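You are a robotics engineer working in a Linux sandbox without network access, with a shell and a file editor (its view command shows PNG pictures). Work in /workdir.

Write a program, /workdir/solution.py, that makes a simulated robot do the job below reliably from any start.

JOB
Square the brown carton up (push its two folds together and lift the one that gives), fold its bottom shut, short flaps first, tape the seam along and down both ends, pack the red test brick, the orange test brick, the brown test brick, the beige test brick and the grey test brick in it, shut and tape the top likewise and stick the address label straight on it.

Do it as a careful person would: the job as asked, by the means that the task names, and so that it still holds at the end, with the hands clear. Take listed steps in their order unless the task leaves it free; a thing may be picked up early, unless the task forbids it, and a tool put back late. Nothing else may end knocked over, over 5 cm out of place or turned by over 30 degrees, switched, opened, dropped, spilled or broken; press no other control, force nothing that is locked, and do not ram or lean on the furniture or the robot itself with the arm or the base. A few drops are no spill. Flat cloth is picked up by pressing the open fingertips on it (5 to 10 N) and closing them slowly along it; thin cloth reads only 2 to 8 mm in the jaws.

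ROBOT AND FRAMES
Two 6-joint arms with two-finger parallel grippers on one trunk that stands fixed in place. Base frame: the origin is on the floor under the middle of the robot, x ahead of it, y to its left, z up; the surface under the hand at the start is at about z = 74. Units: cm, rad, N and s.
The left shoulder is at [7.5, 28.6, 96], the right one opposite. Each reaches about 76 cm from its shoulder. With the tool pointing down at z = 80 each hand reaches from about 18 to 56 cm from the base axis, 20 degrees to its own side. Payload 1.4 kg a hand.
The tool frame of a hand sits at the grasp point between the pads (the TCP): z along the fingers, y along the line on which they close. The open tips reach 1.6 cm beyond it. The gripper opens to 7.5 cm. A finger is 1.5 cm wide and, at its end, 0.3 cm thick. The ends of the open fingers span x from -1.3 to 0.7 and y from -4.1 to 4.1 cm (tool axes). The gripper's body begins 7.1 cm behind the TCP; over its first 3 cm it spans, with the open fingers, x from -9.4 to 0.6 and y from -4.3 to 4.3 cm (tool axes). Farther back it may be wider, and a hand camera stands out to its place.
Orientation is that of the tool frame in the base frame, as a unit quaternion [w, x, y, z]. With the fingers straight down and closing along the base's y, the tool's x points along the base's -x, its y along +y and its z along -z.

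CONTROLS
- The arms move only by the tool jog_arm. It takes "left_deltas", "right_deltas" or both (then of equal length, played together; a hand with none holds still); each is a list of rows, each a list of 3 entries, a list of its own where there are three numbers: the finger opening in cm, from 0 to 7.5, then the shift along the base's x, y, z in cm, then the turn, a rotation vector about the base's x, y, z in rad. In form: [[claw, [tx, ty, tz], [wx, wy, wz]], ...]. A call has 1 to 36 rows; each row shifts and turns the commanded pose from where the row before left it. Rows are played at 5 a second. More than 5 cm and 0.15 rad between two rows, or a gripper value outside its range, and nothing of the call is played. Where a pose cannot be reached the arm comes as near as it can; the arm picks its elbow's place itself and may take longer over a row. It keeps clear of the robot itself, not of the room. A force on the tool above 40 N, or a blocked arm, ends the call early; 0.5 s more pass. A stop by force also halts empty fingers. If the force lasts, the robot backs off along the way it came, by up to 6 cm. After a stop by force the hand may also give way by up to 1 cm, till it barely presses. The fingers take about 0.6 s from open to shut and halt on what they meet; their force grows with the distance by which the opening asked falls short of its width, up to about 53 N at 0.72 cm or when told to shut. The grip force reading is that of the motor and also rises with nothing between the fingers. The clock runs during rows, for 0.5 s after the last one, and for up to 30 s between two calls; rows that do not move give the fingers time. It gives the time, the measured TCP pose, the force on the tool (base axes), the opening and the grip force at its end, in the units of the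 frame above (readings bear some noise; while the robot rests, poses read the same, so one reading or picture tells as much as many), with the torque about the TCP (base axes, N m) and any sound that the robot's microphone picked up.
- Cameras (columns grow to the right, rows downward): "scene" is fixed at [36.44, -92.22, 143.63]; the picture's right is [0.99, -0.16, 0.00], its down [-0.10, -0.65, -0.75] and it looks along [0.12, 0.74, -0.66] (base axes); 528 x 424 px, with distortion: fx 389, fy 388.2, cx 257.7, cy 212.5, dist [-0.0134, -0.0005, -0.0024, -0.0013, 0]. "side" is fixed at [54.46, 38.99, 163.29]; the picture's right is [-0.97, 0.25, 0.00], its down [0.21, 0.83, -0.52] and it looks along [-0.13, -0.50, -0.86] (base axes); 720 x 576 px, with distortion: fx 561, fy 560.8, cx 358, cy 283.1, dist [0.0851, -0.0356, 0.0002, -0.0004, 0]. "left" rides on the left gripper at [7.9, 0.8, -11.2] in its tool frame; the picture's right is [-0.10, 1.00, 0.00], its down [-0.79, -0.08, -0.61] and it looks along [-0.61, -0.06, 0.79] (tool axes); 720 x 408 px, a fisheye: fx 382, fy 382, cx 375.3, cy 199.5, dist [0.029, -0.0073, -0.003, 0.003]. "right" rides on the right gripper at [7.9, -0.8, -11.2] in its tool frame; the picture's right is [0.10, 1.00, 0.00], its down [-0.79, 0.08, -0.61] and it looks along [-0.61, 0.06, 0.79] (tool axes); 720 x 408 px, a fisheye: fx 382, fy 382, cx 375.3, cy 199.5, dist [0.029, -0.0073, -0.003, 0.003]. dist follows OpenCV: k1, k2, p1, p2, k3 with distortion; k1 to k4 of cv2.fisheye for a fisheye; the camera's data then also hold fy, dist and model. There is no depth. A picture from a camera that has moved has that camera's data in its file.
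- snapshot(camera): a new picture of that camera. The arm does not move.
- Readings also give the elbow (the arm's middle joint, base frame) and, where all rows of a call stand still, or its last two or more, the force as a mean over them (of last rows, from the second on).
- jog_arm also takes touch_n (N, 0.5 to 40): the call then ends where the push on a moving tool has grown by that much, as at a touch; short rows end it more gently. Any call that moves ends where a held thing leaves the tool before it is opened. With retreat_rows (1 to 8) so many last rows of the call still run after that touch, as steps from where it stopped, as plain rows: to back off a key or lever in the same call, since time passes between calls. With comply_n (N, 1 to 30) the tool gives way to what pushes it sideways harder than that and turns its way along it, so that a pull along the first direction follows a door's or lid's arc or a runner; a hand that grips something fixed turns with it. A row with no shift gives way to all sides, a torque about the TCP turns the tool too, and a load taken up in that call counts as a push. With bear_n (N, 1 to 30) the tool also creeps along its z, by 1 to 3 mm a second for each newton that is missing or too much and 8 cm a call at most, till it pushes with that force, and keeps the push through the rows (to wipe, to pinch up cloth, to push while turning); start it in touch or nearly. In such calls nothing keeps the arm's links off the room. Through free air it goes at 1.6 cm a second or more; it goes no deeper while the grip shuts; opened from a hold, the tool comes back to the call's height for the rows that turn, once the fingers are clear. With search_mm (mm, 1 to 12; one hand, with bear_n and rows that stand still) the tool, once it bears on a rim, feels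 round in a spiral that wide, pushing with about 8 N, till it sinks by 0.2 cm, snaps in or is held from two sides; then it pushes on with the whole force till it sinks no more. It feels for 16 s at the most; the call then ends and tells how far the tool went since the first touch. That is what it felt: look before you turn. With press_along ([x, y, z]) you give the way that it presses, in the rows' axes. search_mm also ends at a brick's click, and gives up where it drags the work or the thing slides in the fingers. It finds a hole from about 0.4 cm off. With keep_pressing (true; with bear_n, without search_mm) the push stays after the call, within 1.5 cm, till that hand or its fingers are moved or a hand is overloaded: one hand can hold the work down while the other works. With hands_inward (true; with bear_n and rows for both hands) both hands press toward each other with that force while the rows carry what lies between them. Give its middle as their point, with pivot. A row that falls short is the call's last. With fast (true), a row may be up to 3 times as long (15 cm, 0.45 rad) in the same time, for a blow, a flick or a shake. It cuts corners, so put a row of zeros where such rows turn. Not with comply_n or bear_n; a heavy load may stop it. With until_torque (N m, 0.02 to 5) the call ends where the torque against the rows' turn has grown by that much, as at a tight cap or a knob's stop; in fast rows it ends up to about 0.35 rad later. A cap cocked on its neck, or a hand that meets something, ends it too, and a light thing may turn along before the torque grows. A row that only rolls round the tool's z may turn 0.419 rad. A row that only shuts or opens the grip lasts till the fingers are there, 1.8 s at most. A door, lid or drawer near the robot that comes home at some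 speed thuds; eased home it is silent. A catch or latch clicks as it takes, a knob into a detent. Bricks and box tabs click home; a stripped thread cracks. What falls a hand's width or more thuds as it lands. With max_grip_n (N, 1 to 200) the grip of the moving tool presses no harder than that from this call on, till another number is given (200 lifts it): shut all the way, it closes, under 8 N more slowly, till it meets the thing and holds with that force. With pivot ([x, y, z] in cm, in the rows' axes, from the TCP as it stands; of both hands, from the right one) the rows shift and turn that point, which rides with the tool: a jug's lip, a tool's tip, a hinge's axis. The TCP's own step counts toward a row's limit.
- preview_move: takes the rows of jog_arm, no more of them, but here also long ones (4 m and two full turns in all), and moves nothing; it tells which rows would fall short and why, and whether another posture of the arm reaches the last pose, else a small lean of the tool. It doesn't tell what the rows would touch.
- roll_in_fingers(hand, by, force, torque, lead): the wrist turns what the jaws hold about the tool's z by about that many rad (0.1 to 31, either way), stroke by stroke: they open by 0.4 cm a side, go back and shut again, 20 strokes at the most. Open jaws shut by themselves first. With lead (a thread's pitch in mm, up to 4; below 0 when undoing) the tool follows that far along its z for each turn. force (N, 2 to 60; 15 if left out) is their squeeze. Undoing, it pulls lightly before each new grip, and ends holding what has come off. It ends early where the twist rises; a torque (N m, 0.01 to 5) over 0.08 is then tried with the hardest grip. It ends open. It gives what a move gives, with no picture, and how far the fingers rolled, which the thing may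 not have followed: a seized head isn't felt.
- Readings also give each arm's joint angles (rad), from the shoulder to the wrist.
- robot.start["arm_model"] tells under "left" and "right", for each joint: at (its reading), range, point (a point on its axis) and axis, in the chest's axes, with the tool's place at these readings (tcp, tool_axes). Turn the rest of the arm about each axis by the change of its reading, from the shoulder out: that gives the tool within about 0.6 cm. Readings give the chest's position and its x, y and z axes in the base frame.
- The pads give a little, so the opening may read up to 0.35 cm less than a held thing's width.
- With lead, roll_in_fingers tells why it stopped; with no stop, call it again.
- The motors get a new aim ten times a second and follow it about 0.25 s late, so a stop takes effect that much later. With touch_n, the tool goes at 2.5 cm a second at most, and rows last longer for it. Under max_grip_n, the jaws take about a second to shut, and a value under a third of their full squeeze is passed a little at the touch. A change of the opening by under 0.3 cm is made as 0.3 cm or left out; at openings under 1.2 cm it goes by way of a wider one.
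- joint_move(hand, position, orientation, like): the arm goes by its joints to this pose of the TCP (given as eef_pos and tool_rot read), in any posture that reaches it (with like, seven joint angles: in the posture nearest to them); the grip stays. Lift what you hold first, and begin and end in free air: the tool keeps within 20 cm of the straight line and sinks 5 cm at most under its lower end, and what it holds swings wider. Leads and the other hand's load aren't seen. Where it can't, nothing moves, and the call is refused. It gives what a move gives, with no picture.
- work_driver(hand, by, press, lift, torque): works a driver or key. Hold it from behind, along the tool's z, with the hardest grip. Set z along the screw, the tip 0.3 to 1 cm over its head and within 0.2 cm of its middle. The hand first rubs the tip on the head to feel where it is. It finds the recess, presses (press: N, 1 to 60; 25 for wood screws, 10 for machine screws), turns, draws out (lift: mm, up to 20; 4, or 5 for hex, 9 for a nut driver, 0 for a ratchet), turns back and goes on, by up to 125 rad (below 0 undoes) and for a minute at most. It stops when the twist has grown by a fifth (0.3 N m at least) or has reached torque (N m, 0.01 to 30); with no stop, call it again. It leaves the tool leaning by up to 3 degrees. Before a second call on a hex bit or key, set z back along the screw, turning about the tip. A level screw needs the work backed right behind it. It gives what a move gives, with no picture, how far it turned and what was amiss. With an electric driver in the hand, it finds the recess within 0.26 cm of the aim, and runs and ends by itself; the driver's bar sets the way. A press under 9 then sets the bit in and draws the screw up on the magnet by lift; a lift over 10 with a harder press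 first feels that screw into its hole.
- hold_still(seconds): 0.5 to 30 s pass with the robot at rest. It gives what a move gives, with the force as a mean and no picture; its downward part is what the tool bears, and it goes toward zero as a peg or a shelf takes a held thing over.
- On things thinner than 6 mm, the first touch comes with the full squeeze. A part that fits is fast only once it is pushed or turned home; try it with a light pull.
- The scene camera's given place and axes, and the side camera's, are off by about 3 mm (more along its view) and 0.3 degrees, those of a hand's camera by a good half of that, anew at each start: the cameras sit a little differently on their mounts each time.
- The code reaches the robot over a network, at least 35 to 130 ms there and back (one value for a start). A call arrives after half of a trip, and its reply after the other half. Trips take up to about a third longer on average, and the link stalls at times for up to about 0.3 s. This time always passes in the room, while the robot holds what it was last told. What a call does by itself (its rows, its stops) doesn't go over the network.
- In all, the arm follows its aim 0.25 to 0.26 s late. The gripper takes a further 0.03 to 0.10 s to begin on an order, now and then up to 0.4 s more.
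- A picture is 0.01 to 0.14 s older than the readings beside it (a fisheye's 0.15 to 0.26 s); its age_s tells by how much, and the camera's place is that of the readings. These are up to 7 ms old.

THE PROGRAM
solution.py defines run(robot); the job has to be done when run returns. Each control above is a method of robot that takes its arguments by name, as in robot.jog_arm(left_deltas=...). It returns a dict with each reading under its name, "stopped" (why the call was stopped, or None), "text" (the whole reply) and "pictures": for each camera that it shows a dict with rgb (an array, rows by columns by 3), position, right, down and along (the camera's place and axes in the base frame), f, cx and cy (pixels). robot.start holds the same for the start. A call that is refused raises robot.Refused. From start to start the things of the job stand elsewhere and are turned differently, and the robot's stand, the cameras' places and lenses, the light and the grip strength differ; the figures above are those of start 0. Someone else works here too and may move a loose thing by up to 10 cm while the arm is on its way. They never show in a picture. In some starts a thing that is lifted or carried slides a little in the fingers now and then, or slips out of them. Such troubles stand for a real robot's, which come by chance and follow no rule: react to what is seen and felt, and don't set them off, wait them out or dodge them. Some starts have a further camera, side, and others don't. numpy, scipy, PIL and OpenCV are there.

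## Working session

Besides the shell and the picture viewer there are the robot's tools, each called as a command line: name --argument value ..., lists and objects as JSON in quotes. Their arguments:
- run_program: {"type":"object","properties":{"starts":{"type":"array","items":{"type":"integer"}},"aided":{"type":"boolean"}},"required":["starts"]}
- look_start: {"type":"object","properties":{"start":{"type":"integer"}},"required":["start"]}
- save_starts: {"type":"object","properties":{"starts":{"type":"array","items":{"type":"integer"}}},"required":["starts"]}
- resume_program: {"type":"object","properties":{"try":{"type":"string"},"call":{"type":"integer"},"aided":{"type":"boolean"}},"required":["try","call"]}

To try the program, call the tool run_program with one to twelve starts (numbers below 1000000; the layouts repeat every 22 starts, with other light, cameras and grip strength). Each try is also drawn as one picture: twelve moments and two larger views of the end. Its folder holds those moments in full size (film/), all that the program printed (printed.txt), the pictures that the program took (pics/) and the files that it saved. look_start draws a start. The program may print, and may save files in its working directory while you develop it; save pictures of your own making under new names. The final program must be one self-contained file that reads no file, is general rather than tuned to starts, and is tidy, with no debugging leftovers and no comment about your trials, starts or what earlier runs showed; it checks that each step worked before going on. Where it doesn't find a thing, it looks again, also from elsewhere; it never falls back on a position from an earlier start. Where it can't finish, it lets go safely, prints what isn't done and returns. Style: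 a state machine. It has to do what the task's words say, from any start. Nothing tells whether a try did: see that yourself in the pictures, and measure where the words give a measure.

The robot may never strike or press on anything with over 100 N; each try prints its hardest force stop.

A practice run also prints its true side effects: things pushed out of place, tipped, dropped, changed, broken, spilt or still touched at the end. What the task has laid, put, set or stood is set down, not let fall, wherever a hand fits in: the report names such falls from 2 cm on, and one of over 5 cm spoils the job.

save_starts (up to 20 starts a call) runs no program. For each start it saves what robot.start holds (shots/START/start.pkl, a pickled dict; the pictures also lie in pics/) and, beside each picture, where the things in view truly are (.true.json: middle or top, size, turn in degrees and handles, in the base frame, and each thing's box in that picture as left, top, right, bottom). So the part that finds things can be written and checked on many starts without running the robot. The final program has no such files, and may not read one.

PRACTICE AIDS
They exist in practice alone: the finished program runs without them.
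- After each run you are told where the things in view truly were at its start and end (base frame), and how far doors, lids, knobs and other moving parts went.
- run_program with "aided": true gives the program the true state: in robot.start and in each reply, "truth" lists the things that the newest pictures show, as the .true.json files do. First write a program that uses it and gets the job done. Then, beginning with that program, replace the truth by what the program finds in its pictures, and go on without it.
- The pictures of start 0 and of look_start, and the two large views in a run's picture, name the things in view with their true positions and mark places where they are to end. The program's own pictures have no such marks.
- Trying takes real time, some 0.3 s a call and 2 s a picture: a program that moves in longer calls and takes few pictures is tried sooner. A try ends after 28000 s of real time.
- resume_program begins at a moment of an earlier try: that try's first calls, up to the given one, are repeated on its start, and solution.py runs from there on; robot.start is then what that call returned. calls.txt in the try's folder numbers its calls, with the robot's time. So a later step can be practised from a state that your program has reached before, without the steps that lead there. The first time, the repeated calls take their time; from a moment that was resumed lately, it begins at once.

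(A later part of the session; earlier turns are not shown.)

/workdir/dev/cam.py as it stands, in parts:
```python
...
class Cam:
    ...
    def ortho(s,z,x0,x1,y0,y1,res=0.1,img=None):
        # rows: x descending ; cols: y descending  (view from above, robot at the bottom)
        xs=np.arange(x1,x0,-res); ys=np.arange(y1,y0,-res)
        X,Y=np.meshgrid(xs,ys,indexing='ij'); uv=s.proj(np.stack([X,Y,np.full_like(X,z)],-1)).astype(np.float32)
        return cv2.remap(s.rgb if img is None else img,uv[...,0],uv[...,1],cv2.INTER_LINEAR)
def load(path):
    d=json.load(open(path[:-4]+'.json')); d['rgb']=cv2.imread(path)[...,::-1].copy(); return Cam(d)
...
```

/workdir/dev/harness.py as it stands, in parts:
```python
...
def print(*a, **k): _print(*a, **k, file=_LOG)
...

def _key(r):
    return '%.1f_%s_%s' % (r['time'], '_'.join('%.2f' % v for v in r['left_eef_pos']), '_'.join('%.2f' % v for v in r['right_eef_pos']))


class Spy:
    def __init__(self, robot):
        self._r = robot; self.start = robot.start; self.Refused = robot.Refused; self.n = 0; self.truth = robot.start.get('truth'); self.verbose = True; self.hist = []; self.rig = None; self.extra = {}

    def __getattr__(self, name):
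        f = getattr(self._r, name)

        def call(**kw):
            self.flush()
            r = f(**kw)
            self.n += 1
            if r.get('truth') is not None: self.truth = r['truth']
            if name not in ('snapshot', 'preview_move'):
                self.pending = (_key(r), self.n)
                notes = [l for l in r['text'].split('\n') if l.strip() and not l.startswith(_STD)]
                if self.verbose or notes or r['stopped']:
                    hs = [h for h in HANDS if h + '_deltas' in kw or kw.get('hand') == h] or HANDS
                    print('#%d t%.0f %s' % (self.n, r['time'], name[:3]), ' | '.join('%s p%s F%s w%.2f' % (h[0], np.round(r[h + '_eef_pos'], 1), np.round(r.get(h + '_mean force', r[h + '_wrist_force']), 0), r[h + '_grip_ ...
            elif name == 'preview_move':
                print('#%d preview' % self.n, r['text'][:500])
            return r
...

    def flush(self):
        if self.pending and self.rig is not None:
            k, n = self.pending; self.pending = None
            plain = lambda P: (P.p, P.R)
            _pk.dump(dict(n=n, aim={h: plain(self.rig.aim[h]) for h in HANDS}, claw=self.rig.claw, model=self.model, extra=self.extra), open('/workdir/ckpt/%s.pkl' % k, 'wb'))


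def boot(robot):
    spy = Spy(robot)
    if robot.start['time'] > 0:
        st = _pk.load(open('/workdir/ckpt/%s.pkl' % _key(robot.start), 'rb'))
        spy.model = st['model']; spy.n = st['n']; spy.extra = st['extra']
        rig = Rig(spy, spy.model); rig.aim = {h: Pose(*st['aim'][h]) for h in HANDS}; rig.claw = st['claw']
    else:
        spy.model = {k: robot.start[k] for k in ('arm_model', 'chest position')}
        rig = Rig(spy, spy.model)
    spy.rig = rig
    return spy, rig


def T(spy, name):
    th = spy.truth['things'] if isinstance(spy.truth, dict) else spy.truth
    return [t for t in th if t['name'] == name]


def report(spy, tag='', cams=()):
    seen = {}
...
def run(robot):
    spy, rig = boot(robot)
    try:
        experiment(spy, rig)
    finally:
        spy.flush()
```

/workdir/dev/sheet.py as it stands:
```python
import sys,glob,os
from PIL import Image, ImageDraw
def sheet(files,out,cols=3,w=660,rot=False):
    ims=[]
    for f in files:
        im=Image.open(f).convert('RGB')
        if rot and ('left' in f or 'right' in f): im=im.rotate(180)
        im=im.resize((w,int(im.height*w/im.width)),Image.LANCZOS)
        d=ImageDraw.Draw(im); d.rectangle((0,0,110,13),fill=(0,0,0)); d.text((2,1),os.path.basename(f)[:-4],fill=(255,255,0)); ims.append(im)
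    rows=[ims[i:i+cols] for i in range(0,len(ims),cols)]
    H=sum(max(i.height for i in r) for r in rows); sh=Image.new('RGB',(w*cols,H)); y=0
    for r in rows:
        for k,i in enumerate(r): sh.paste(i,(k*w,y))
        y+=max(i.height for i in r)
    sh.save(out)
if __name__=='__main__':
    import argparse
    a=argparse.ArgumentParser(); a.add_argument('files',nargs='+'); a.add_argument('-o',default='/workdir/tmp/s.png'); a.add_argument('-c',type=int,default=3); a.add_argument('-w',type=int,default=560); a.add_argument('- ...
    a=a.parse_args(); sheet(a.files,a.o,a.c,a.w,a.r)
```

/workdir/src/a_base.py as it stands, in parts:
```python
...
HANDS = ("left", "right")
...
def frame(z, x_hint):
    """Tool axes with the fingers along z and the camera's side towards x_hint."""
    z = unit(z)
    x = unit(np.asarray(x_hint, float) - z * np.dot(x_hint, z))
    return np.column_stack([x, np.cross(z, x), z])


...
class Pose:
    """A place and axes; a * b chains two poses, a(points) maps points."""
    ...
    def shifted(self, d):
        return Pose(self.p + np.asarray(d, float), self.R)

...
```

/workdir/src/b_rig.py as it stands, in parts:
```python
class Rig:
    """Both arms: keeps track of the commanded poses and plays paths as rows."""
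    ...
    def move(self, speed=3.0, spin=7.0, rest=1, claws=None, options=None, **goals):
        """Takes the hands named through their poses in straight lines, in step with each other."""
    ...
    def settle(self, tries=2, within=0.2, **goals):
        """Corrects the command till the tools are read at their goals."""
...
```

run_program --starts '[4]' --aided true

```text
start 4: the program ran to its end; ended at 39 s after 33 calls; force stops 0; side effects: carton is still touched; carton back is still touched; carton left is still touched; picture: runs/005_start4/film.png
truly, at the start (base frame, cm): brown carton middle [47.0, -11.5, 74.2], turned -90.0 degrees; test brick middle [41.1, 32.6, 75.6], turned -29.0 degrees; brown carton inside top [42.5, -11.5, 82.8], turned -90.0 degrees; test brick middle [56.7, 25.4, 75.6], turned 179.0 degrees; test brick middle [41.7, 8.1, 75.6], turned 173.0 degrees; test brick middle [36.0, 24.0, 75.6], turned 2.0 degrees; test brick middle [38.1, 16.0, 75.6], turned 20.0 degrees; address label middle [58.5, 13.0, 81.5], turned -90.0 degrees; brown carton left bottom flap middle [38.0, -8.0, 74.9], turned to 0.0 degrees (shut 90.0, open 0.0); brown carton front bottom flap middle [37.6, -11.5, 74.2], turned to 0.0 degrees (shut 90.0, open 0.0); brown carton left wall middle [47.0, -8.0, 74.9], turned to 2.0 degrees (shut 90.0, open 0.0); brown carton back bottom flap middle [37.6, -28.5, 75.2], turned to 0.0 degrees (shut 90.0, open 0.0); brown carton right bottom flap middle [38.0, -32.0, 74.5], turned to -0.0 degrees (shut 90.0, open 0.0); brown carton left top flap middle [56.0, -8.0, 74.9], turned to 0.0 degrees (shut 90.0, open 0.0); brown carton back wall middle [47.0, -28.5, 75.2], turned to 178.0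 degrees (shut 90.0, open 0.0); label feeder middle [61.1, 13.0, 77.7], turned -90.0 degrees
truly, at the end (base frame, cm): brown carton middle [48.2, -10.7, 74.4], turned -92.0 degrees; test brick middle [41.1, 32.6, 75.6], turned -29.0 degrees; brown carton inside top [43.8, -10.4, 83.1], turned -92.0 degrees; test brick middle [56.7, 25.4, 75.6], turned 179.0 degrees; test brick middle [33.1, 6.7, 75.6], turned 176.0 degrees; test brick middle [38.1, 16.0, 75.6], turned 20.0 degrees; address label middle [58.5, 13.0, 81.5], turned -90.0 degrees; brown carton left wall middle [48.4, -7.2, 75.0], turned to 2.0 degrees (shut 90.0, open 0.0); brown carton right wall middle [47.4, -31.2, 75.0], turned to 2.0 degrees (shut 90.0, open 0.0); red tape gun middle [48.4, -53.6, 76.9], turned 10.0 degrees; brown carton left bottom flap middle [39.4, -6.8, 75.0], turned to 0.0 degrees (shut 90.0, open 0.0); brown carton back wall middle [47.5, -27.7, 75.7], turned to 178.0 degrees (shut 90.0, open 0.0); brown carton right bottom flap middle [38.4, -30.8, 75.0], turned to -0.0 degrees (shut 90.0, open 0.0); brown carton right top flap middle [56.4, -31.6, 75.0], turned to -0.0 degrees (shut 90.0, open 0.0); brown carton left top flap middle [57.4, -7.6, 75.0], turned to 0.0 degrees (shut 90.0, open 0.0); brown carton front bottom flap middle [38.9, -10.3, 74.4], turned to 0.0 degrees (shut 90.0, open 0.0)
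truly, parts that move: brown carton left bottom flap turns from 90 (shut) to 0 (open) degrees: 0 at the start, 0 to 0 on the way, 0 at the end; brown carton front bottom flap turns from 90 (shut) to 0 (open) degrees: 0 at the start, 0 to 0 on the way, 0 at the end; brown carton left wall turns from 90 (shut) to 0 (open) degrees: 2 at the start, 2 to 2 on the way, 2 at the end; brown carton back bottom flap turns from 90 (shut) to 0 (open) degrees: 0 at the start, 0 to 0 on the way, 0 at the end; brown carton right bottom flap turns from 90 (shut) to 0 (open) degrees: -0 at the start, -0 to -0 on the way, -0 at the end; brown carton left top flap turns from 90 (shut) to 0 (open) degrees: 0 at the start, 0 to 0 on the way, 0 at the end; brown carton back wall turns from 90 (shut) to 0 (open) degrees: 178 at the start, 178 to 178 on the way, 178 at the end; brown carton right wall turns from 90 (shut) to 0 (open) degrees: 2 at the start, 2 to 2 on the way, 2 at the end
```

```bash
cd /workdir; D=$(dev/l); cut -c1-150 $D/log.txt; python3 dev/sheet.py -r -c 2 -w 560 $(ls $D/pics/*.png | grep -v 000_ | head -6)
```

```text
#1 t4 jog l p[46.5  3.6 91.6] F[0. 0. 0.] w4.00 | r p[ 46.4 -42.8  91.6] F[-5.  2. -1.] w4.00 
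#2 t6 jog l p[46.9  2.8 79.4] F[-1.  1.  2.] w4.00 | r p[ 46.8 -42.9  79.3] F[-0.  0.  3.] w4.00 
#3 t7 jog l p[46.5  2.9 78.1] F[-0.  1.  2.] w4.00 | r p[ 46.5 -42.7  78.3] F[ 0. -1.  0.] w4.00 
#4 t8 jog l p[46.4  2.7 78.1] F[-4.  3.  0.] w4.00 | r p[ 46.6 -42.6  78.3] F[-1.  0.  1.] w4.00 
#5 t9 jog l p[46.6  2.6 77.8] F[-5.  3.  2.] w4.00 | r p[ 46.6 -42.6  77.9] F[-1.  0.  2.] w4.00 
   aim [46.55  2.39 77.36] [ 46.54 -42.58  77.29] [ 0.09  0.32 -0.28] [ 0.37  0.14 -0.11]
#6 t10 jog l p[46.5  2.6 77.5] F[-2.  2.  2.] w4.00 | r p[ 46.8 -42.7  77.5] F[0. 0. 3.] w4.00 
   aim [46.55  2.39 76.86] [ 46.54 -42.58  76.79] [ 0.2   0.39 -0.36] [ 0.3  -0.1  -0.16]
#7 t12 jog l p[46.6  2.6 77.1] F[-1.  0.  2.] w4.00 | r p[ 46.8 -42.7  77. ] F[ 0. -0.  2.] w4.00 
   aim [46.55  2.39 76.36] [ 46.54 -42.58  76.29] [ 0.09  0.16 -0.25] [ 0.3  -0.1  -0.16]
#8 t13 jog l p[46.6  2.6 76.5] F[-1.  1.  2.] w4.00 | r p[ 46.7 -42.7  76.5] F[-1.  1.  2.] w4.00 
   aim [46.55  2.39 75.86] [ 46.54 -42.58  75.79] [ 0.2   0.39 -0.36] [ 0.39  0.01 -0.29]
#9 t14 jog l p[46.6  2.6 76.4] F[-2.  2.  4.] w4.00 | r p[ 46.7 -42.7  76.3] F[-1.  0.  5.] w4.00 
   aim [46.55  2.39 75.36] [ 46.54 -42.58  75.29] [ 0.09  0.32 -0.28] [ 0.39  0.01 -0.29]
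#10 t15 jog l p[46.7  2.5 76.4] F[-3.  2.  7.] w4.00 | r p[ 46.7 -42.7  76.3] F[-3.  1.  8.] w4.00 
   aim [46.55  2.39 74.86] [ 46.54 -42.58  74.79] [ 0.09  0.32 -0.28] [ 0.37 -0.01 -0.13]
#11 t16 jog l p[46.6  2.5 76.4] F[-4.  3.  9.] w4.00 | r p[ 46.8 -42.7  76.2] F[-4.  1. 10.] w4.00 
   aim [46.55  2.39 74.36] [ 46.54 -42.58  74.29] [ 0.09  0.32 -0.28] [ 0.37 -0.01 -0.13]
#12 t18 jog l p[46.7  2.5 76.4] F[-5.  4. 11.] w4.01 | r p[ 46.8 -42.7  76.2] F[-3.  1. 13.] w4.00 
   aim [46.55  2.39 73.86] [ 46.54 -42.58  73.79] [ 0.09  0.32 -0.28] [0.43 0.04 0.05]
#13 t19 jog l p[46.7  2.5 76.3] F[-7.  5. 13.] w4.01 | r p[ 46.8 -42.7  76.1] F[-6.  1. 15.] w4.01 
   aim [46.55  2.39 73.36] [ 46.54 -42.58  73.29] [ 0.09  0.32 -0.28] [ 0.45  0.07 -0.11]
#14 t20 jog l p[46.7  2.5 76.3] F[-9.  6. 16.] w4.02 | r p[ 46.8 -42.7  76.1] F[-7.  1. 17.] w4.01 
   aim [46.55  2.39 72.86] [ 46.54 -42.58  72.79] [ 0.09  0.32 -0.28] [ 0.53 -0.01 -0.11]
   TRUE down kw 178; lbf 0; ltf 0; lw 2; rbf -0; rtf -0; rw 2; carton [47.0, -11.5, 74.2] yaw -90.0 tilt 0; pe gun [48.4, -53.6, 76.9] yaw 10.0 tilt 0
#17 t22 jog l p[46.7  2.5 76.3] F[-6.  5. 13.] w4.02 | r p[ 46.8 -42.7  76.2] F[-3.  1. 11.] w4.01 
#18 t23 jog l p[46.6  2.4 76.3] F[-9.  8. 14.] w4.01 | r p[ 46.8 -42.6  76.2] F[-2. -2. 12.] w4.01 
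   TRUE push kw 178; lbf 0; ltf 0; lw 2; rbf -0; rtf -0; rw 2; carton [47.0, -11.5, 74.2] yaw -90.0 tilt 0; pe gun [48.4, -53.6, 76.9] yaw 10.0 tilt 0
#19 t25 jog l p[46.6  2.4 76.3] F[-8.  8. 14.] w4.01 | r p[ 46.8 -42.5  76.2] F[ 0. -5. 11.] w4.00 
   TRUE push kw 178; lbf 0; ltf 0; lw 2; rbf -0; rtf -0; rw 2; carton [47.0, -11.5, 74.2] yaw -90.0 tilt 0; pe gun [48.4, -53.6, 76.9] yaw 10.0 tilt 0
#20 t26 jog l p[46.6  2.4 76.3] F[-8.  9. 14.] w4.01 | r p[ 46.8 -42.5  76.2] F[-0. -5. 12.] w4.01 
   TRUE push kw 178; lbf 0; ltf 0; lw 2; rbf -0; rtf -0; rw 2; carton [47.0, -11.5, 74.2] yaw -90.0 tilt 0; pe gun [48.4, -53.6, 76.9] yaw 10.0 tilt 0
#21 t27 jog l p[46.6  2.3 76.3] F[-9. 10. 15.] w4.01 | r p[ 46.9 -42.4  76.2] F[-1. -6. 13.] w4.01 
   TRUE push kw 178; lbf 0; ltf 0; lw 2; rbf -0; rtf -0; rw 2; carton [47.0, -11.5, 74.2] yaw -90.0 tilt 0; pe gun [48.4, -53.6, 76.9] yaw 10.0 tilt 0
#22 t29 jog l p[46.6  2.2 76.3] F[-8. 10. 15.] w4.01 | r p[ 46.9 -42.3  76.3] F[-0. -6. 12.] w4.01 
   TRUE push kw 178; lbf 0; ltf 0; lw 2; rbf -0; rtf -0; rw 2; carton [47.0, -11.5, 74.2] yaw -90.0 tilt 0; pe gun [48.4, -53.6, 76.9] yaw 10.0 tilt 0
#23 t30 jog l p[46.6  2.2 76.3] F[-8. 11. 14.] w4.01 | r p[ 46.9 -42.2  76.3] F[-0. -6. 12.] w4.01 
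   TRUE push kw 178; lbf 0; ltf 0; lw 2; rbf -0; rtf -0; rw 2; carton [47.0, -11.5, 74.2] yaw -90.0 tilt 0; pe gun [48.4, -53.6, 76.9] yaw 10.0 tilt 0
   TRUE pushed kw 178; lbf 0; ltf 0; lw 2; rbf -0; rtf -0; rw 2; carton [47.0, -11.5, 74.2] yaw -90.0 tilt 0; pe gun [48.4, -53.6, 76.9] yaw 10.0 tilt
#26 t32 jog r p[ 46.9 -42.2  76.4] F[ 1. -7.  7.] w4.01 
   TRUE lift kw 178; lbf 0; ltf 0; lw 2; rbf -0; rtf -0; rw 2; carton [47.0, -11.5, 74.2] yaw -90.0 tilt 0; pe gun [48.4, -53.6, 76.9] yaw 10.0 tilt 0
#27 t34 jog r p[ 46.9 -42.   76.4] F[ 3. -7.  3.] w4.00 
   TRUE lift kw 178; lbf 0; ltf 0; lw 2; rbf -0; rtf -0; rw 2; carton [47.0, -11.4, 74.2] yaw -90.0 tilt 0; pe gun [48.4, -53.6, 76.9] yaw 10.0 tilt 0
#28 t36 jog r p[ 47.  -40.8  76.5] F[ 4. -6. -1.] w4.00 
   TRUE lift kw 178; lbf 0; ltf 0; lw 2; rbf -0; rtf -0; rw 2; carton [48.0, -10.4, 74.2] yaw -92.0 tilt 0; pe gun [48.4, -53.6, 76.9] yaw 10.0 tilt 0
#29 t37 jog r p[ 47.  -41.   76.8] F[ 3. -5. -3.] w4.00 
   TRUE lift kw 178; lbf 0; ltf 0; lw 2; rbf -0; rtf -0; rw 2; carton [48.3, -10.7, 74.2] yaw -92.0 tilt 0; pe gun [48.4, -53.6, 76.9] yaw 10.0 tilt 0
#30 t39 jog r p[ 47.  -40.9  77.5] F[ 2. -6. -3.] w4.00 
   TRUE lift kw 178; lbf 0; ltf 0; lw 2; rbf -0; rtf -0; rw 2; carton [48.2, -10.7, 74.4] yaw -92.0 tilt 1; pe gun [48.4, -53.6, 76.9] yaw 10.0 tilt 0
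   TRUE end kw 178; lbf 0; ltf 0; lw 2; rbf -0; rtf -0; rw 2; carton [48.2, -10.7, 74.4] yaw -92.0 tilt 1; pe gun [48.4, -53.6, 76.9] yaw 10.0 tilt 0
```

View /workdir/tmp/s.png

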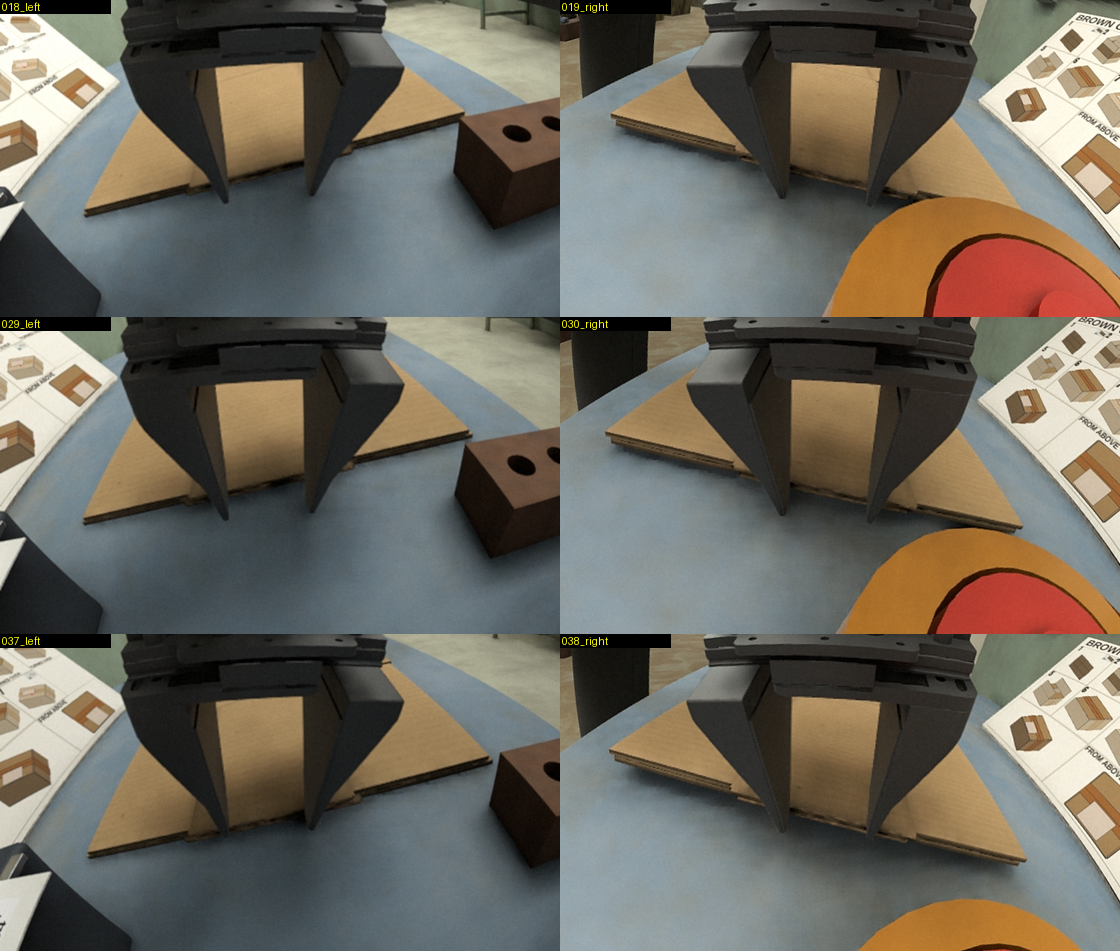

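```bash
cd /workdir; dev/x <<'E'

def experiment(spy, rig):
    spy.verbose=True
    a0=rig.aim['right']
    for d in ([0,1.5,1],[0,2.5,2],[0,3,3.5],[0,3.5,5],[0,4.5,7],[0,6,9.5],[0,8.5,12],[0,12,14.5],[0,16,16]):
        rig.move(right=a0.shifted(d),speed=.6,rest=2)
        report(spy,'lift')
    report(spy,'end',['left','right','side'])
E
```

```text
built e2
```

resume_program --try "005_start4" --call 33 --aided true

```text
start 4: the program crashed; ended at 39 s after 0 calls; force stops 0; side effects: carton is still touched; carton back is still touched; carton left is still touched; picture: runs/006_start4/film.png
truly, at the start (base frame, cm): brown carton middle [47.0, -11.5, 74.2], turned -90.0 degrees; test brick middle [41.1, 32.6, 75.6], turned -29.0 degrees; brown carton inside top [42.5, -11.5, 82.8], turned -90.0 degrees; test brick middle [56.7, 25.4, 75.6], turned 179.0 degrees; test brick middle [41.7, 8.1, 75.6], turned 173.0 degrees; test brick middle [36.0, 24.0, 75.6], turned 2.0 degrees; test brick middle [38.1, 16.0, 75.6], turned 20.0 degrees; address label middle [58.5, 13.0, 81.5], turned -90.0 degrees; brown carton left bottom flap middle [38.0, -8.0, 74.9], turned to 0.0 degrees (shut 90.0, open 0.0); brown carton front bottom flap middle [37.6, -11.5, 74.2], turned to 0.0 degrees (shut 90.0, open 0.0); brown carton left wall middle [47.0, -8.0, 74.9], turned to 2.0 degrees (shut 90.0, open 0.0); brown carton back bottom flap middle [37.6, -28.5, 75.2], turned to 0.0 degrees (shut 90.0, open 0.0); brown carton right bottom flap middle [38.0, -32.0, 74.5], turned to -0.0 degrees (shut 90.0, open 0.0); brown carton left top flap middle [56.0, -8.0, 74.9], turned to 0.0 degrees (shut 90.0, open 0.0); brown carton back wall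 middle [47.0, -28.5, 75.2], turned to 178.0 degrees (shut 90.0, open 0.0); label feeder middle [61.1, 13.0, 77.7], turned -90.0 degrees
truly, at the end (base frame, cm): brown carton middle [48.2, -10.7, 74.4], turned -92.0 degrees; test brick middle [41.1, 32.6, 75.6], turned -29.0 degrees; brown carton inside top [43.8, -10.4, 83.1], turned -92.0 degrees; test brick middle [56.7, 25.4, 75.6], turned 179.0 degrees; test brick middle [33.1, 6.7, 75.6], turned 176.0 degrees; test brick middle [36.0, 24.0, 75.6], turned 2.0 degrees; test brick middle [38.1, 16.0, 75.6], turned 20.0 degrees; address label middle [58.5, 13.0, 81.5], turned -90.0 degrees; brown carton left wall middle [48.4, -7.2, 75.0], turned to 2.0 degrees (shut 90.0, open 0.0); brown carton right wall middle [47.4, -31.2, 75.0], turned to 2.0 degrees (shut 90.0, open 0.0); red tape gun middle [48.4, -53.6, 76.9], turned 10.0 degrees; brown carton left bottom flap middle [39.4, -6.8, 75.0], turned to 0.0 degrees (shut 90.0, open 0.0); brown carton back wall middle [47.5, -27.7, 75.7], turned to 178.0 degrees (shut 90.0, open 0.0); brown carton right bottom flap middle [38.4, -30.8, 75.0], turned to -0.0 degrees (shut 90.0, open 0.0); brown carton right top flap middle [56.4, -31.6, 75.0], turned to -0.0 degrees (shut 90.0, open 0.0); brown carton left top flap middle [57.4, -7.6, 75.0], turned to 0.0 degrees (shut 90.0, open 0.0)
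truly, parts that move: brown carton left bottom flap turns from 90 (shut) to 0 (open) degrees: 0 at the start, 0 to 0 on the way, 0 at the end; brown carton front bottom flap turns from 90 (shut) to 0 (open) degrees: 0 at the start, 0 to 0 on the way, 0 at the end; brown carton left wall turns from 90 (shut) to 0 (open) degrees: 2 at the start, 2 to 2 on the way, 2 at the end; brown carton back bottom flap turns from 90 (shut) to 0 (open) degrees: 0 at the start, 0 to 0 on the way, 0 at the end; brown carton right bottom flap turns from 90 (shut) to 0 (open) degrees: -0 at the start, -0 to -0 on the way, -0 at the end; brown carton left top flap turns from 90 (shut) to 0 (open) degrees: 0 at the start, 0 to 0 on the way, 0 at the end; brown carton back wall turns from 90 (shut) to 0 (open) degrees: 178 at the start, 178 to 178 on the way, 178 at the end; brown carton right wall turns from 90 (shut) to 0 (open) degrees: 2 at the start, 2 to 2 on the way, 2 at the end
Traceback (most recent call last):
  File "solution.py", line 284, in run
    spy, rig = boot(robot)
               ~~~~^^^^^^^
  File "solution.py", line 252, in boot
    st = _pk.load(open('/workdir/ckpt/%s.pkl' % _key(robot.start), 'rb'))
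                  ~~~~^^^^^^^^^^^^^^^^^^^^^^^^^^^^^^^^^^^^^^^^^^^^^^^^^^
FileNotFoundError: [Errno 2] No such file or directory: '/workdir/ckpt/39.1_48.09_1.52_76.46_46.97_-40.94_77.53.pkl'
```

```bash
cd /workdir; D=$(dev/l); cut -c1-150 $D/log.txt; ls $D/pics; head -3 $D/calls.txt; tail -2 $D/calls.txt; python3 dev/sheet.py -r -c 3 -w 500 $(ls $D/pics/*.png | tail -3)
```

```text
041_side.json
041_side.png
1 3.9 s jog_arm
2 5.7 s jog_arm
3 6.7 s jog_arm
32 39.0 s snapshot
33 39.1 s snapshot
```

```bash
cd /workdir; python3 - <<'E'
s=open('dev/harness.py').read()
a=s.index("def _key(r):"); b=s.index("class Spy")
s=s[:a]+s[b:]
s=s.replace("""            if name not in ('snapshot', 'preview_move'):
                self.pending = (_key(r), self.n)
""","""            self.pending = self.n
            if name not in ('snapshot', 'preview_move'):
""")
a=s.index("    def flush(self):"); b=s.index("def T(spy")
s=s[:a]+'''    def flush(self):
        if self.pending and self.rig is not None:
            n = self.pending; self.pending = None
            self.saved[n] = _pk.dumps(dict(aim={h: (self.rig.aim[h].p, self.rig.aim[h].R) for h in HANDS}, claw=self.rig.claw, extra=self.extra, last={k: v for k, v in self.rig.last.items() if k not in ('pictures', 'truth', 'arm_model')}))

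    def dump(self):
        self.flush()
        _pk.dump((self.model, self.saved), open('ckpt.pkl', 'wb'))


def boot(robot):
    spy = Spy(robot); spy.saved = {}
    if RESUME:
        spy.model, saved = _pk.load(open(_glob.glob('/workdir/runs/%03d_*/ckpt.pkl' % RESUME[0])[0], 'rb'))
        spy.n = RESUME[1]; spy.saved = {k: v for k, v in saved.items() if k <= spy.n}
        st = _pk.loads(saved[spy.n]); spy.extra = st['extra']
        rig = Rig(spy, spy.model); rig.aim = {h: Pose(*st['aim'][h]) for h in HANDS}; rig.claw = st['claw']
        if 'left_eef_pos' not in rig.last: rig.last = st['last']
    else:
        spy.model = {k: robot.start[k] for k in ('arm_model', 'chest position')}
        rig = Rig(spy, spy.model)
    spy.rig = rig
    return spy, rig


'''+s[b:]
s=s.replace("        spy.flush()\n","        spy.dump()\n")
open('dev/harness.py','w').write(s)
E
cat > dev/x <<'E'
#!/bin/bash
# usage: dev/x [try call] < experiment source
cd /workdir; mkdir -p exps; n=$(ls exps | wc -l); cat > exps/e$n.py
if [ -n "$1" ]; then R="($((10#$1)), $2)"; else R=None; fi
(cat src/a_base.py src/b_rig.py $(ls src/c_*.py 2>/dev/null) dev/harness.py $(ls dev/common.py 2>/dev/null) exps/e$n.py; echo; echo "RESUME = $R") > solution.py; python3 -m py_compile solution.py && echo built e$n
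E
rm -rf ckpt
dev/x <<'E'

def experiment(spy, rig):
    xc,yA,yB=47,0.5,-40.5
    RL=frame([0.15,-0.7,-1],[0,1,0]); RR=frame([0.15,0.55,-1],[0,1,0])
    RL=frame([0.15,-0.5,-1],[0,1,0])
    RR=frame([0.15,0.75,-1],[0,-1,0])
    # flat side of the fingers toward the carton
    RL=frame([0.25,-0.3,-1],[0,-1,0]); RR=frame([0.25,0.3,-1],[0,1,0])
    tip=lambda R,p: Pose(np.array(p)-1.6*R[:,2],R)
    rig.move(left=tip(RL,[xc,yA+2,90]),right=tip(RR,[xc,yB-2,90]),claws={'left':0,'right':0})
    gl,gr=tip(RL,[xc,yA+1.7,76]),tip(RR,[xc,yB-1.7,76])
    rig.move(left=gl,right=gr); rig.settle(left=gl,right=gr)
    rig.move(left=rig.aim['left'].shifted([0,0,-2.5]),right=rig.aim['right'].shifted([0,0,-2.2]),speed=1,rest=2)
    rig.move(left=rig.aim['left'].shifted([0,-2,0]),right=rig.aim['right'].shifted([0,2,0]),speed=1,rest=2)
    rig.move(left=rig.aim['left'].shifted([0,-2,-.5]),right=rig.aim['right'].shifted([0,2,0]),speed=1,rest=2)
    report(spy,'pushed',['left','right'])
    a0=rig.aim['right']
    for d in ([0,1,1],[0,1.5,2.5],[0,2,4],[0,2.5,5.5],[0,3.5,7.5],[0,5,10],[0,7.5,12.5],[0,11,15],[0,15,16.5]):
        rig.move(right=a0.shifted(d),speed=.6,rest=2)
        report(spy,'lift')
    report(spy,'end',['left','right','side'])
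E
```

```text
built e3
```

run_program --starts '[4]' --aided true

```text
start 4: the program ran to its end; ended at 30 s after 21 calls; force stops 0; side effects: carton left is still touched; briquette is still touched; picture: runs/007_start4/film.png
truly, at the start (base frame, cm): brown carton middle [47.0, -11.5, 74.2], turned -90.0 degrees; test brick middle [41.1, 32.6, 75.6], turned -29.0 degrees; brown carton inside top [42.5, -11.5, 82.8], turned -90.0 degrees; test brick middle [56.7, 25.4, 75.6], turned 179.0 degrees; test brick middle [41.7, 8.1, 75.6], turned 173.0 degrees; test brick middle [36.0, 24.0, 75.6], turned 2.0 degrees; test brick middle [38.1, 16.0, 75.6], turned 20.0 degrees; address label middle [58.5, 13.0, 81.5], turned -90.0 degrees; brown carton left bottom flap middle [38.0, -8.0, 74.9], turned to 0.0 degrees (shut 90.0, open 0.0); brown carton front bottom flap middle [37.6, -11.5, 74.2], turned to 0.0 degrees (shut 90.0, open 0.0); brown carton left wall middle [47.0, -8.0, 74.9], turned to 2.0 degrees (shut 90.0, open 0.0); brown carton back bottom flap middle [37.6, -28.5, 75.2], turned to 0.0 degrees (shut 90.0, open 0.0); brown carton right bottom flap middle [38.0, -32.0, 74.5], turned to -0.0 degrees (shut 90.0, open 0.0); brown carton left top flap middle [56.0, -8.0, 74.9], turned to 0.0 degrees (shut 90.0, open 0.0); brown carton back wall middle [47.0, -28.5, 75.2], turned to 178.0 degrees (shut 90.0, open 0.0); label feeder middle [61.1, 13.0, 77.7], turned -90.0 degrees
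truly, at the end (base frame, cm): brown carton middle [47.1, -11.6, 74.2], turned -91.0 degrees; test brick middle [41.1, 32.6, 75.6], turned -29.0 degrees; brown carton inside top [42.7, -11.5, 82.8], turned -91.0 degrees; test brick middle [56.7, 25.4, 75.6], turned 179.0 degrees; test brick middle [41.7, 8.1, 75.6], turned 172.0 degrees; test brick middle [36.0, 24.0, 75.6], turned 2.0 degrees; test brick middle [38.1, 16.0, 75.6], turned 20.0 degrees; address label middle [58.5, 13.0, 81.5], turned -90.0 degrees; brown carton left wall middle [47.2, -8.1, 74.9], turned to 2.0 degrees (shut 90.0, open 0.0); brown carton left top flap middle [56.2, -8.2, 74.9], turned to 0.0 degrees (shut 90.0, open 0.0); brown carton left bottom flap middle [38.2, -7.9, 74.9], turned to 0.0 degrees (shut 90.0, open 0.0); brown carton front top flap middle [56.5, -11.7, 74.2], turned to 0.0 degrees (shut 90.0, open 0.0); brown carton back wall middle [46.9, -28.6, 75.2], turned to 178.0 degrees (shut 90.0, open 0.0); brown carton front bottom flap middle [37.8, -11.4, 74.2], turned to 0.0 degrees (shut 90.0, open 0.0); label feeder middle [61.1, 13.0, 77.7], turned -90.0 degrees; brown carton right wall middle [46.8, -32.1, 74.5], turned to 2.0 degrees (shut 90.0, open 0.0)
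truly, parts that move: brown carton left bottom flap turns from 90 (shut) to 0 (open) degrees: 0 at the start, 0 to 0 on the way, 0 at the end; brown carton front bottom flap turns from 90 (shut) to 0 (open) degrees: 0 at the start, 0 to 0 on the way, 0 at the end; brown carton left wall turns from 90 (shut) to 0 (open) degrees: 2 at the start, 2 to 2 on the way, 2 at the end; brown carton back bottom flap turns from 90 (shut) to 0 (open) degrees: 0 at the start, 0 to 0 on the way, 0 at the end; brown carton right bottom flap turns from 90 (shut) to 0 (open) degrees: -0 at the start, -0 to -0 on the way, -0 at the end; brown carton left top flap turns from 90 (shut) to 0 (open) degrees: 0 at the start, 0 to 0 on the way, 0 at the end; brown carton back wall turns from 90 (shut) to 0 (open) degrees: 178 at the start, 178 to 178 on the way, 178 at the end; brown carton right wall turns from 90 (shut) to 0 (open) degrees: 2 at the start, 2 to 2 on the way, 2 at the end
```

```bash
cd /workdir; D=$(dev/l); cut -c1-130 $D/log.txt; python3 dev/sheet.py -r -c 3 -w 450 $(ls $D/pics/*.png | tail -5)
```

```text
#1 t4 jog l p[46.3  3.4 91.5] F[-4.  3. -0.] w0.00 | r p[ 46.3 -42.8  91.6] F[-6.  4. -1.] w0.00 
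#2 t6 jog l p[46.8  2.6 78.4] F[0. 1. 2.] w0.00 | r p[ 46.7 -42.9  78.3] F[-0.  0.  3.] w0.00 
#3 t7 jog l p[46.6  2.7 77.2] F[2. 0. 3.] w0.00 | r p[ 46.5 -42.7  77.4] F[-0. -1.  1.] w0.00 
#4 t8 jog l p[46.6  2.7 77.3] F[-1.  1.  1.] w0.00 
#5 t9 jog l p[47.7  2.1 76.4] F[-4.  3.  6.] w0.00 | r p[ 47.  -42.7  77.2] F[-6.  2. 11.] w0.00 
#6 t11 jog l p[48.1  0.8 76. ] F[-5.  4.  5.] w0.00 | r p[ 48.2 -42.2  77. ] F[ 1. -5.  9.] w0.00 
#7 t12 jog l p[48.1  0.8 76. ] F[-3.  2.  5.] w0.00 | r p[ 48.4 -42.   76.9] F[ 3. -8.  8.] w0.00 left hand out of reach, approach
   TRUE pushed kw 178; lbf 0; ltf 0; lw 2; rbf -0; rtf -0; rw 2; carton [47.0, -11.5, 74.2] yaw -90.0 tilt 0; pe gun [49.8, -53.2,
#10 t14 jog r p[ 48.4 -40.8  76.8] F[ 4. -6.  4.] w0.00 
   TRUE lift kw 178; lbf 0; ltf 0; lw 2; rbf -0; rtf -0; rw 2; carton [47.0, -11.5, 74.2] yaw -90.0 tilt 0; pe gun [50.0, -52.2, 7
#11 t15 jog r p[ 47.5 -39.4  76.9] F[ 5. -4. -1.] w0.00 
   TRUE lift ktf 0; kw 178; ltf 0; lw 2; rbf -0; rtf -0; rw 2; carton [47.1, -11.6, 74.2] yaw -91.0 tilt 0; pe gun [49.9, -52.0, 7
#12 t17 jog r p[ 46.6 -38.2  77.8] F[ 5. -3. -3.] w0.00 
   TRUE lift kbf 0; ktf 0; kw 178; ltf 0; lw 2; rbf -0; rtf -0; rw 2; carton [47.1, -11.5, 74.2] yaw -91.0 tilt 0
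#13 t18 jog r p[ 46.5 -37.6  79.2] F[ 3. -2. -3.] w0.00 
   TRUE lift kbf 0; ktf 0; kw 178; ltf 0; lw 2; rbf -0; rtf -0; rw 2; carton [47.1, -11.5, 74.2] yaw -91.0 tilt 0
#14 t20 jog r p[ 46.6 -36.6  81.4] F[ 5. -3. -2.] w0.00 
   TRUE lift ktf 0; kw 178; lbf 0; ltf 0; lw 2; rbf -0; rtf -0; rw 2; carton [47.1, -11.5, 74.2] yaw -91.0 tilt 0
#15 t22 jog r p[ 46.7 -35.1  84. ] F[ 6. -3. -2.] w0.00 
   TRUE lift ktf 0; kw 178; lbf 0; ltf 0; lw 2; rbf -0; rtf -0; rw 2; carton [47.1, -11.5, 74.2] yaw -91.0 tilt 0
#16 t25 jog r p[ 46.8 -32.4  86.5] F[ 5. -2. -2.] w0.00 
   TRUE lift ktf 0; kw 178; lbf 0; ltf 0; lw 2; rbf -0; rtf -0; rw 2; carton [47.1, -11.6, 74.2] yaw -91.0 tilt 0
#17 t27 jog r p[ 46.8 -28.9  89.1] F[ 6. -3. -1.] w0.00 
   TRUE lift ktf 0; kw 178; fbf 0; ftf 0; lbf 0; ltf 0; lw 2; rw 2; carton [47.1, -11.6, 74.2] yaw -91.0 tilt 0
#18 t30 jog r p[ 46.9 -24.8  90.7] F[ 6. -1. -0.] w0.00 
   TRUE lift kw 178; fbf 0; ftf 0; lbf 0; ltf 0; lw 2; rw 2; carton [47.1, -11.6, 74.2] yaw -91.0 tilt 0
   TRUE end kw 178; fbf 0; ftf 0; lbf 0; ltf 0; lw 2; rw 2; carton [47.1, -11.6, 74.2] yaw -91.0 tilt 0
```

View /workdir/tmp/s.png

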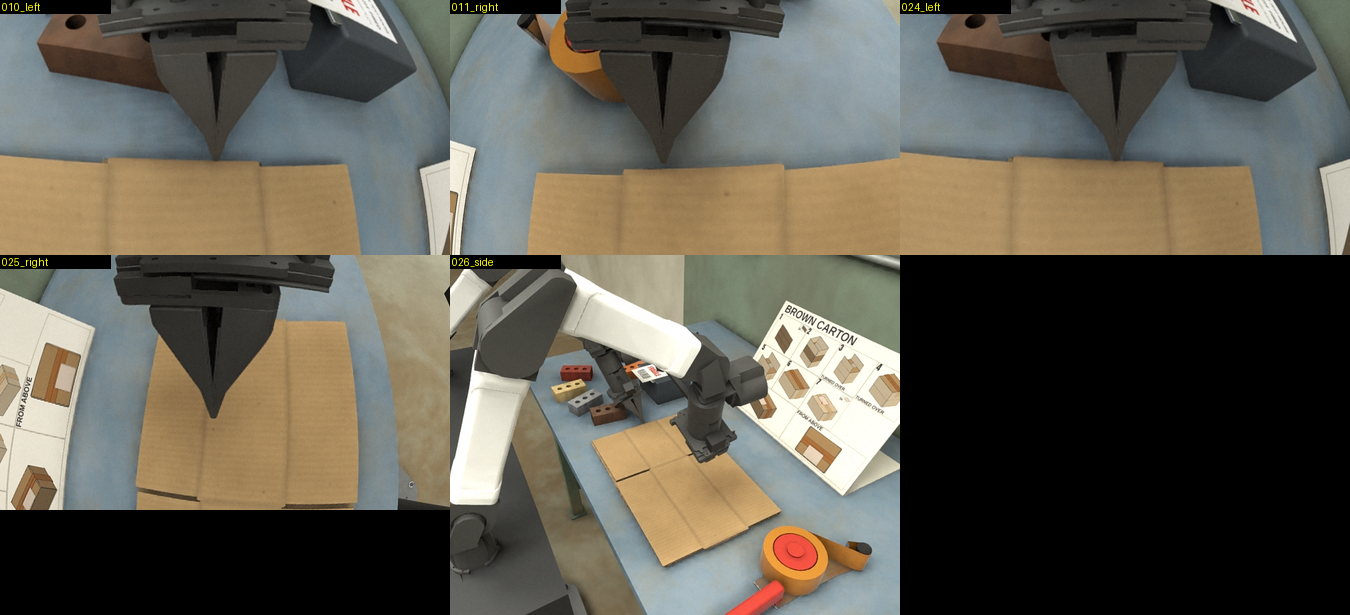

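```bash
cd /workdir; python3 - <<'E'
import sys; sys.path.insert(0,'dev')
from cam import *
P='runs/003_start4/pics/'
ims=[]
for f,z in (('019_right',79),('000_side',79),('000_scene',79)):
    c=load(P+f+'.png'); o=c.ortho(z,30,70,-66,-42,0.06).copy()
    for x in range(30,71,5): cv2.line(o,(0,int((70-x)/.06)),(400,int((70-x)/.06)),(255,255,255),1); cv2.putText(o,str(x),(0,int((70-x)/.06)-2),0,.4,(255,255,0),1)
    for y in range(-65,-41,5): cv2.line(o,(int((-42-y)/.06),0),(int((-42-y)/.06),700),(255,255,255),1); cv2.putText(o,str(y),(int((-42-y)/.06),12),0,.4,(255,255,0),1)
    ims.append(o)
cv2.imwrite('tmp/s.png',np.hstack(ims)[...,::-1])
E
dev/x <<'E'

def experiment(spy, rig):
    R=frame([0.25,-0.1,-1],[-1,0,0])
    rig.move(right=Pose([42,-53,92],R))
    s=report(spy,'',['right']); print(s['red tape gun'])
    rig.move(right=Pose([55,-53,88],frame([0.4,-0.2,-1],[-1,0,0]))); s=report(spy,'',['right'])
    rig.move(right=Pose([64,-53,84],frame([0.7,-0.3,-1],[-1,0,0]))); s=report(spy,'',['right'])
    rig.move(right=Pose([38,-53,88],frame([0.1,-0.05,-1],[-1,0,0]))); s=report(spy,'',['right'])
    rig.move(right=Pose([45,-15,95],frame([1,0,-1],[-1,0,0])),claws={'right':3})
    for R in (frame([0,-1,0],[0,0,-1]),):
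        rig.move(left=Pose([40,12,97],frame([.35,-1,-.7],[0,0,-1])))
        spy.snapshot(camera='left')
    rig.move(right=Pose([45,-15,95],frame([1,0,-1],[0,1,0])),claws={'right':3}); spy.snapshot(camera='left')
    rig.move(right=Pose([45,-15,95],frame([1,0,-1],[0,-1,0])),claws={'right':3}); spy.snapshot(camera='left')
E
```

```text
built e4
```

run_program --starts '[4]' --aided true

```text
start 4: the program ran to its end; ended at 23 s after 15 calls; force stops 0; side effects: none; picture: runs/008_start4/film.png
truly, at the start (base frame, cm): brown carton middle [47.0, -11.5, 74.2], turned -90.0 degrees; test brick middle [41.1, 32.6, 75.6], turned -29.0 degrees; brown carton inside top [42.5, -11.5, 82.8], turned -90.0 degrees; test brick middle [56.7, 25.4, 75.6], turned 179.0 degrees; test brick middle [41.7, 8.1, 75.6], turned 173.0 degrees; test brick middle [36.0, 24.0, 75.6], turned 2.0 degrees; test brick middle [38.1, 16.0, 75.6], turned 20.0 degrees; address label middle [58.5, 13.0, 81.5], turned -90.0 degrees; brown carton left bottom flap middle [38.0, -8.0, 74.9], turned to 0.0 degrees (shut 90.0, open 0.0); brown carton front bottom flap middle [37.6, -11.5, 74.2], turned to 0.0 degrees (shut 90.0, open 0.0); brown carton left wall middle [47.0, -8.0, 74.9], turned to 2.0 degrees (shut 90.0, open 0.0); brown carton back bottom flap middle [37.6, -28.5, 75.2], turned to 0.0 degrees (shut 90.0, open 0.0); brown carton right bottom flap middle [38.0, -32.0, 74.5], turned to -0.0 degrees (shut 90.0, open 0.0); brown carton left top flap middle [56.0, -8.0, 74.9], turned to 0.0 degrees (shut 90.0, open 0.0); brown carton back wall middle [47.0, -28.5, 75.2], turned to 178.0 degrees (shut 90.0, open 0.0); label feeder middle [61.1, 13.0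, 77.7], turned -90.0 degrees
truly, at the end (base frame, cm): brown carton middle [47.0, -11.5, 74.2], turned -90.0 degrees; test brick middle [41.1, 32.6, 75.6], turned -29.0 degrees; brown carton inside top [42.5, -11.5, 82.8], turned -90.0 degrees; test brick middle [56.7, 25.4, 75.6], turned 179.0 degrees; test brick middle [41.7, 8.1, 75.6], turned 173.0 degrees; test brick middle [36.0, 24.0, 75.6], turned 2.0 degrees; test brick middle [38.1, 16.0, 75.6], turned 20.0 degrees; address label middle [58.5, 13.0, 81.5], turned -90.0 degrees; brown carton left wall middle [47.0, -8.0, 74.9], turned to 2.0 degrees (shut 90.0, open 0.0); brown carton front bottom flap middle [37.6, -11.5, 74.2], turned to 0.0 degrees (shut 90.0, open 0.0); brown carton left bottom flap middle [38.0, -8.0, 74.9], turned to 0.0 degrees (shut 90.0, open 0.0); brown carton back wall middle [47.0, -28.5, 75.2], turned to 178.0 degrees (shut 90.0, open 0.0); brown carton front top flap middle [56.4, -11.5, 74.2], turned to 0.0 degrees (shut 90.0, open 0.0); brown carton left top flap middle [56.0, -8.0, 74.9], turned to 0.0 degrees (shut 90.0, open 0.0); brown carton back bottom flap middle [37.6, -28.5, 75.2], turned to 0.0 degrees (shut 90.0, open 0.0); brown carton back top flap middle [56.4, -28.5, 75.2], turned to 0.0 degrees (shut 90.0, open 0.0)
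truly, parts that move: brown carton left bottom flap turns from 90 (shut) to 0 (open) degrees: 0 at the start, 0 to 0 on the way, 0 at the end; brown carton front bottom flap turns from 90 (shut) to 0 (open) degrees: 0 at the start, 0 to 0 on the way, 0 at the end; brown carton left wall turns from 90 (shut) to 0 (open) degrees: 2 at the start, 2 to 2 on the way, 2 at the end; brown carton back bottom flap turns from 90 (shut) to 0 (open) degrees: 0 at the start, 0 to 0 on the way, 0 at the end; brown carton right bottom flap turns from 90 (shut) to 0 (open) degrees: -0 at the start, -0 to -0 on the way, -0 at the end; brown carton left top flap turns from 90 (shut) to 0 (open) degrees: 0 at the start, 0 to 0 on the way, 0 at the end; brown carton back wall turns from 90 (shut) to 0 (open) degrees: 178 at the start, 178 to 178 on the way, 178 at the end; brown carton right wall turns from 90 (shut) to 0 (open) degrees: 2 at the start, 2 to 2 on the way, 2 at the end
```

```bash
cd /workdir; D=$(dev/l); grep -v TRUE $D/log.txt | cut -c1-400; python3 dev/sheet.py -r -c 2 -w 720 -o tmp/s2.png $(ls $D/pics/*.png | grep -v 000_)
```

```text
#1 t4 jog r p[ 41.9 -52.6  92.1] F[-5.  4. -1.] w7.50 
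{'name': 'red tape gun', 'centre': [48.4, -53.6, 76.9], 'size': [30.7, 12.5, 5.8], 'yaw': 10.0, 'tilt': 0, 'foot_top_z': [74.0, 79.8], 'handles': [[39.5, -56.9, 76.9]]}
#3 t6 jog r p[ 54.6 -52.9  88.4] F[-15.   7.  -3.] w7.50 
#5 t8 jog r p[ 63.7 -52.9  84.6] F[-6.  2. -0.] w7.50 
#7 t11 jog r p[ 38.3 -53.1  87.5] F[ 6. -3. -0.] w7.50 
#9 t14 jog r p[ 44.4 -15.2  94.8] F[-4. -3. -1.] w3.02 
#10 t18 jog l p[40.  12.  97.4] F[-1. -1.  2.] w7.50 
#12 t22 jog r p[ 45.  -15.1  94.5] F[4. 2. 0.] w3.02 
#14 t23 jog r p[ 45.1 -15.2  94.5] F[4. 1. 0.] w3.02 right hand out of reach, approached as far as the arm can: row 3 (row 3: joint 6 at its end (1 is at the shoulder); short by 0.1 cm and 0.122 rad)
```

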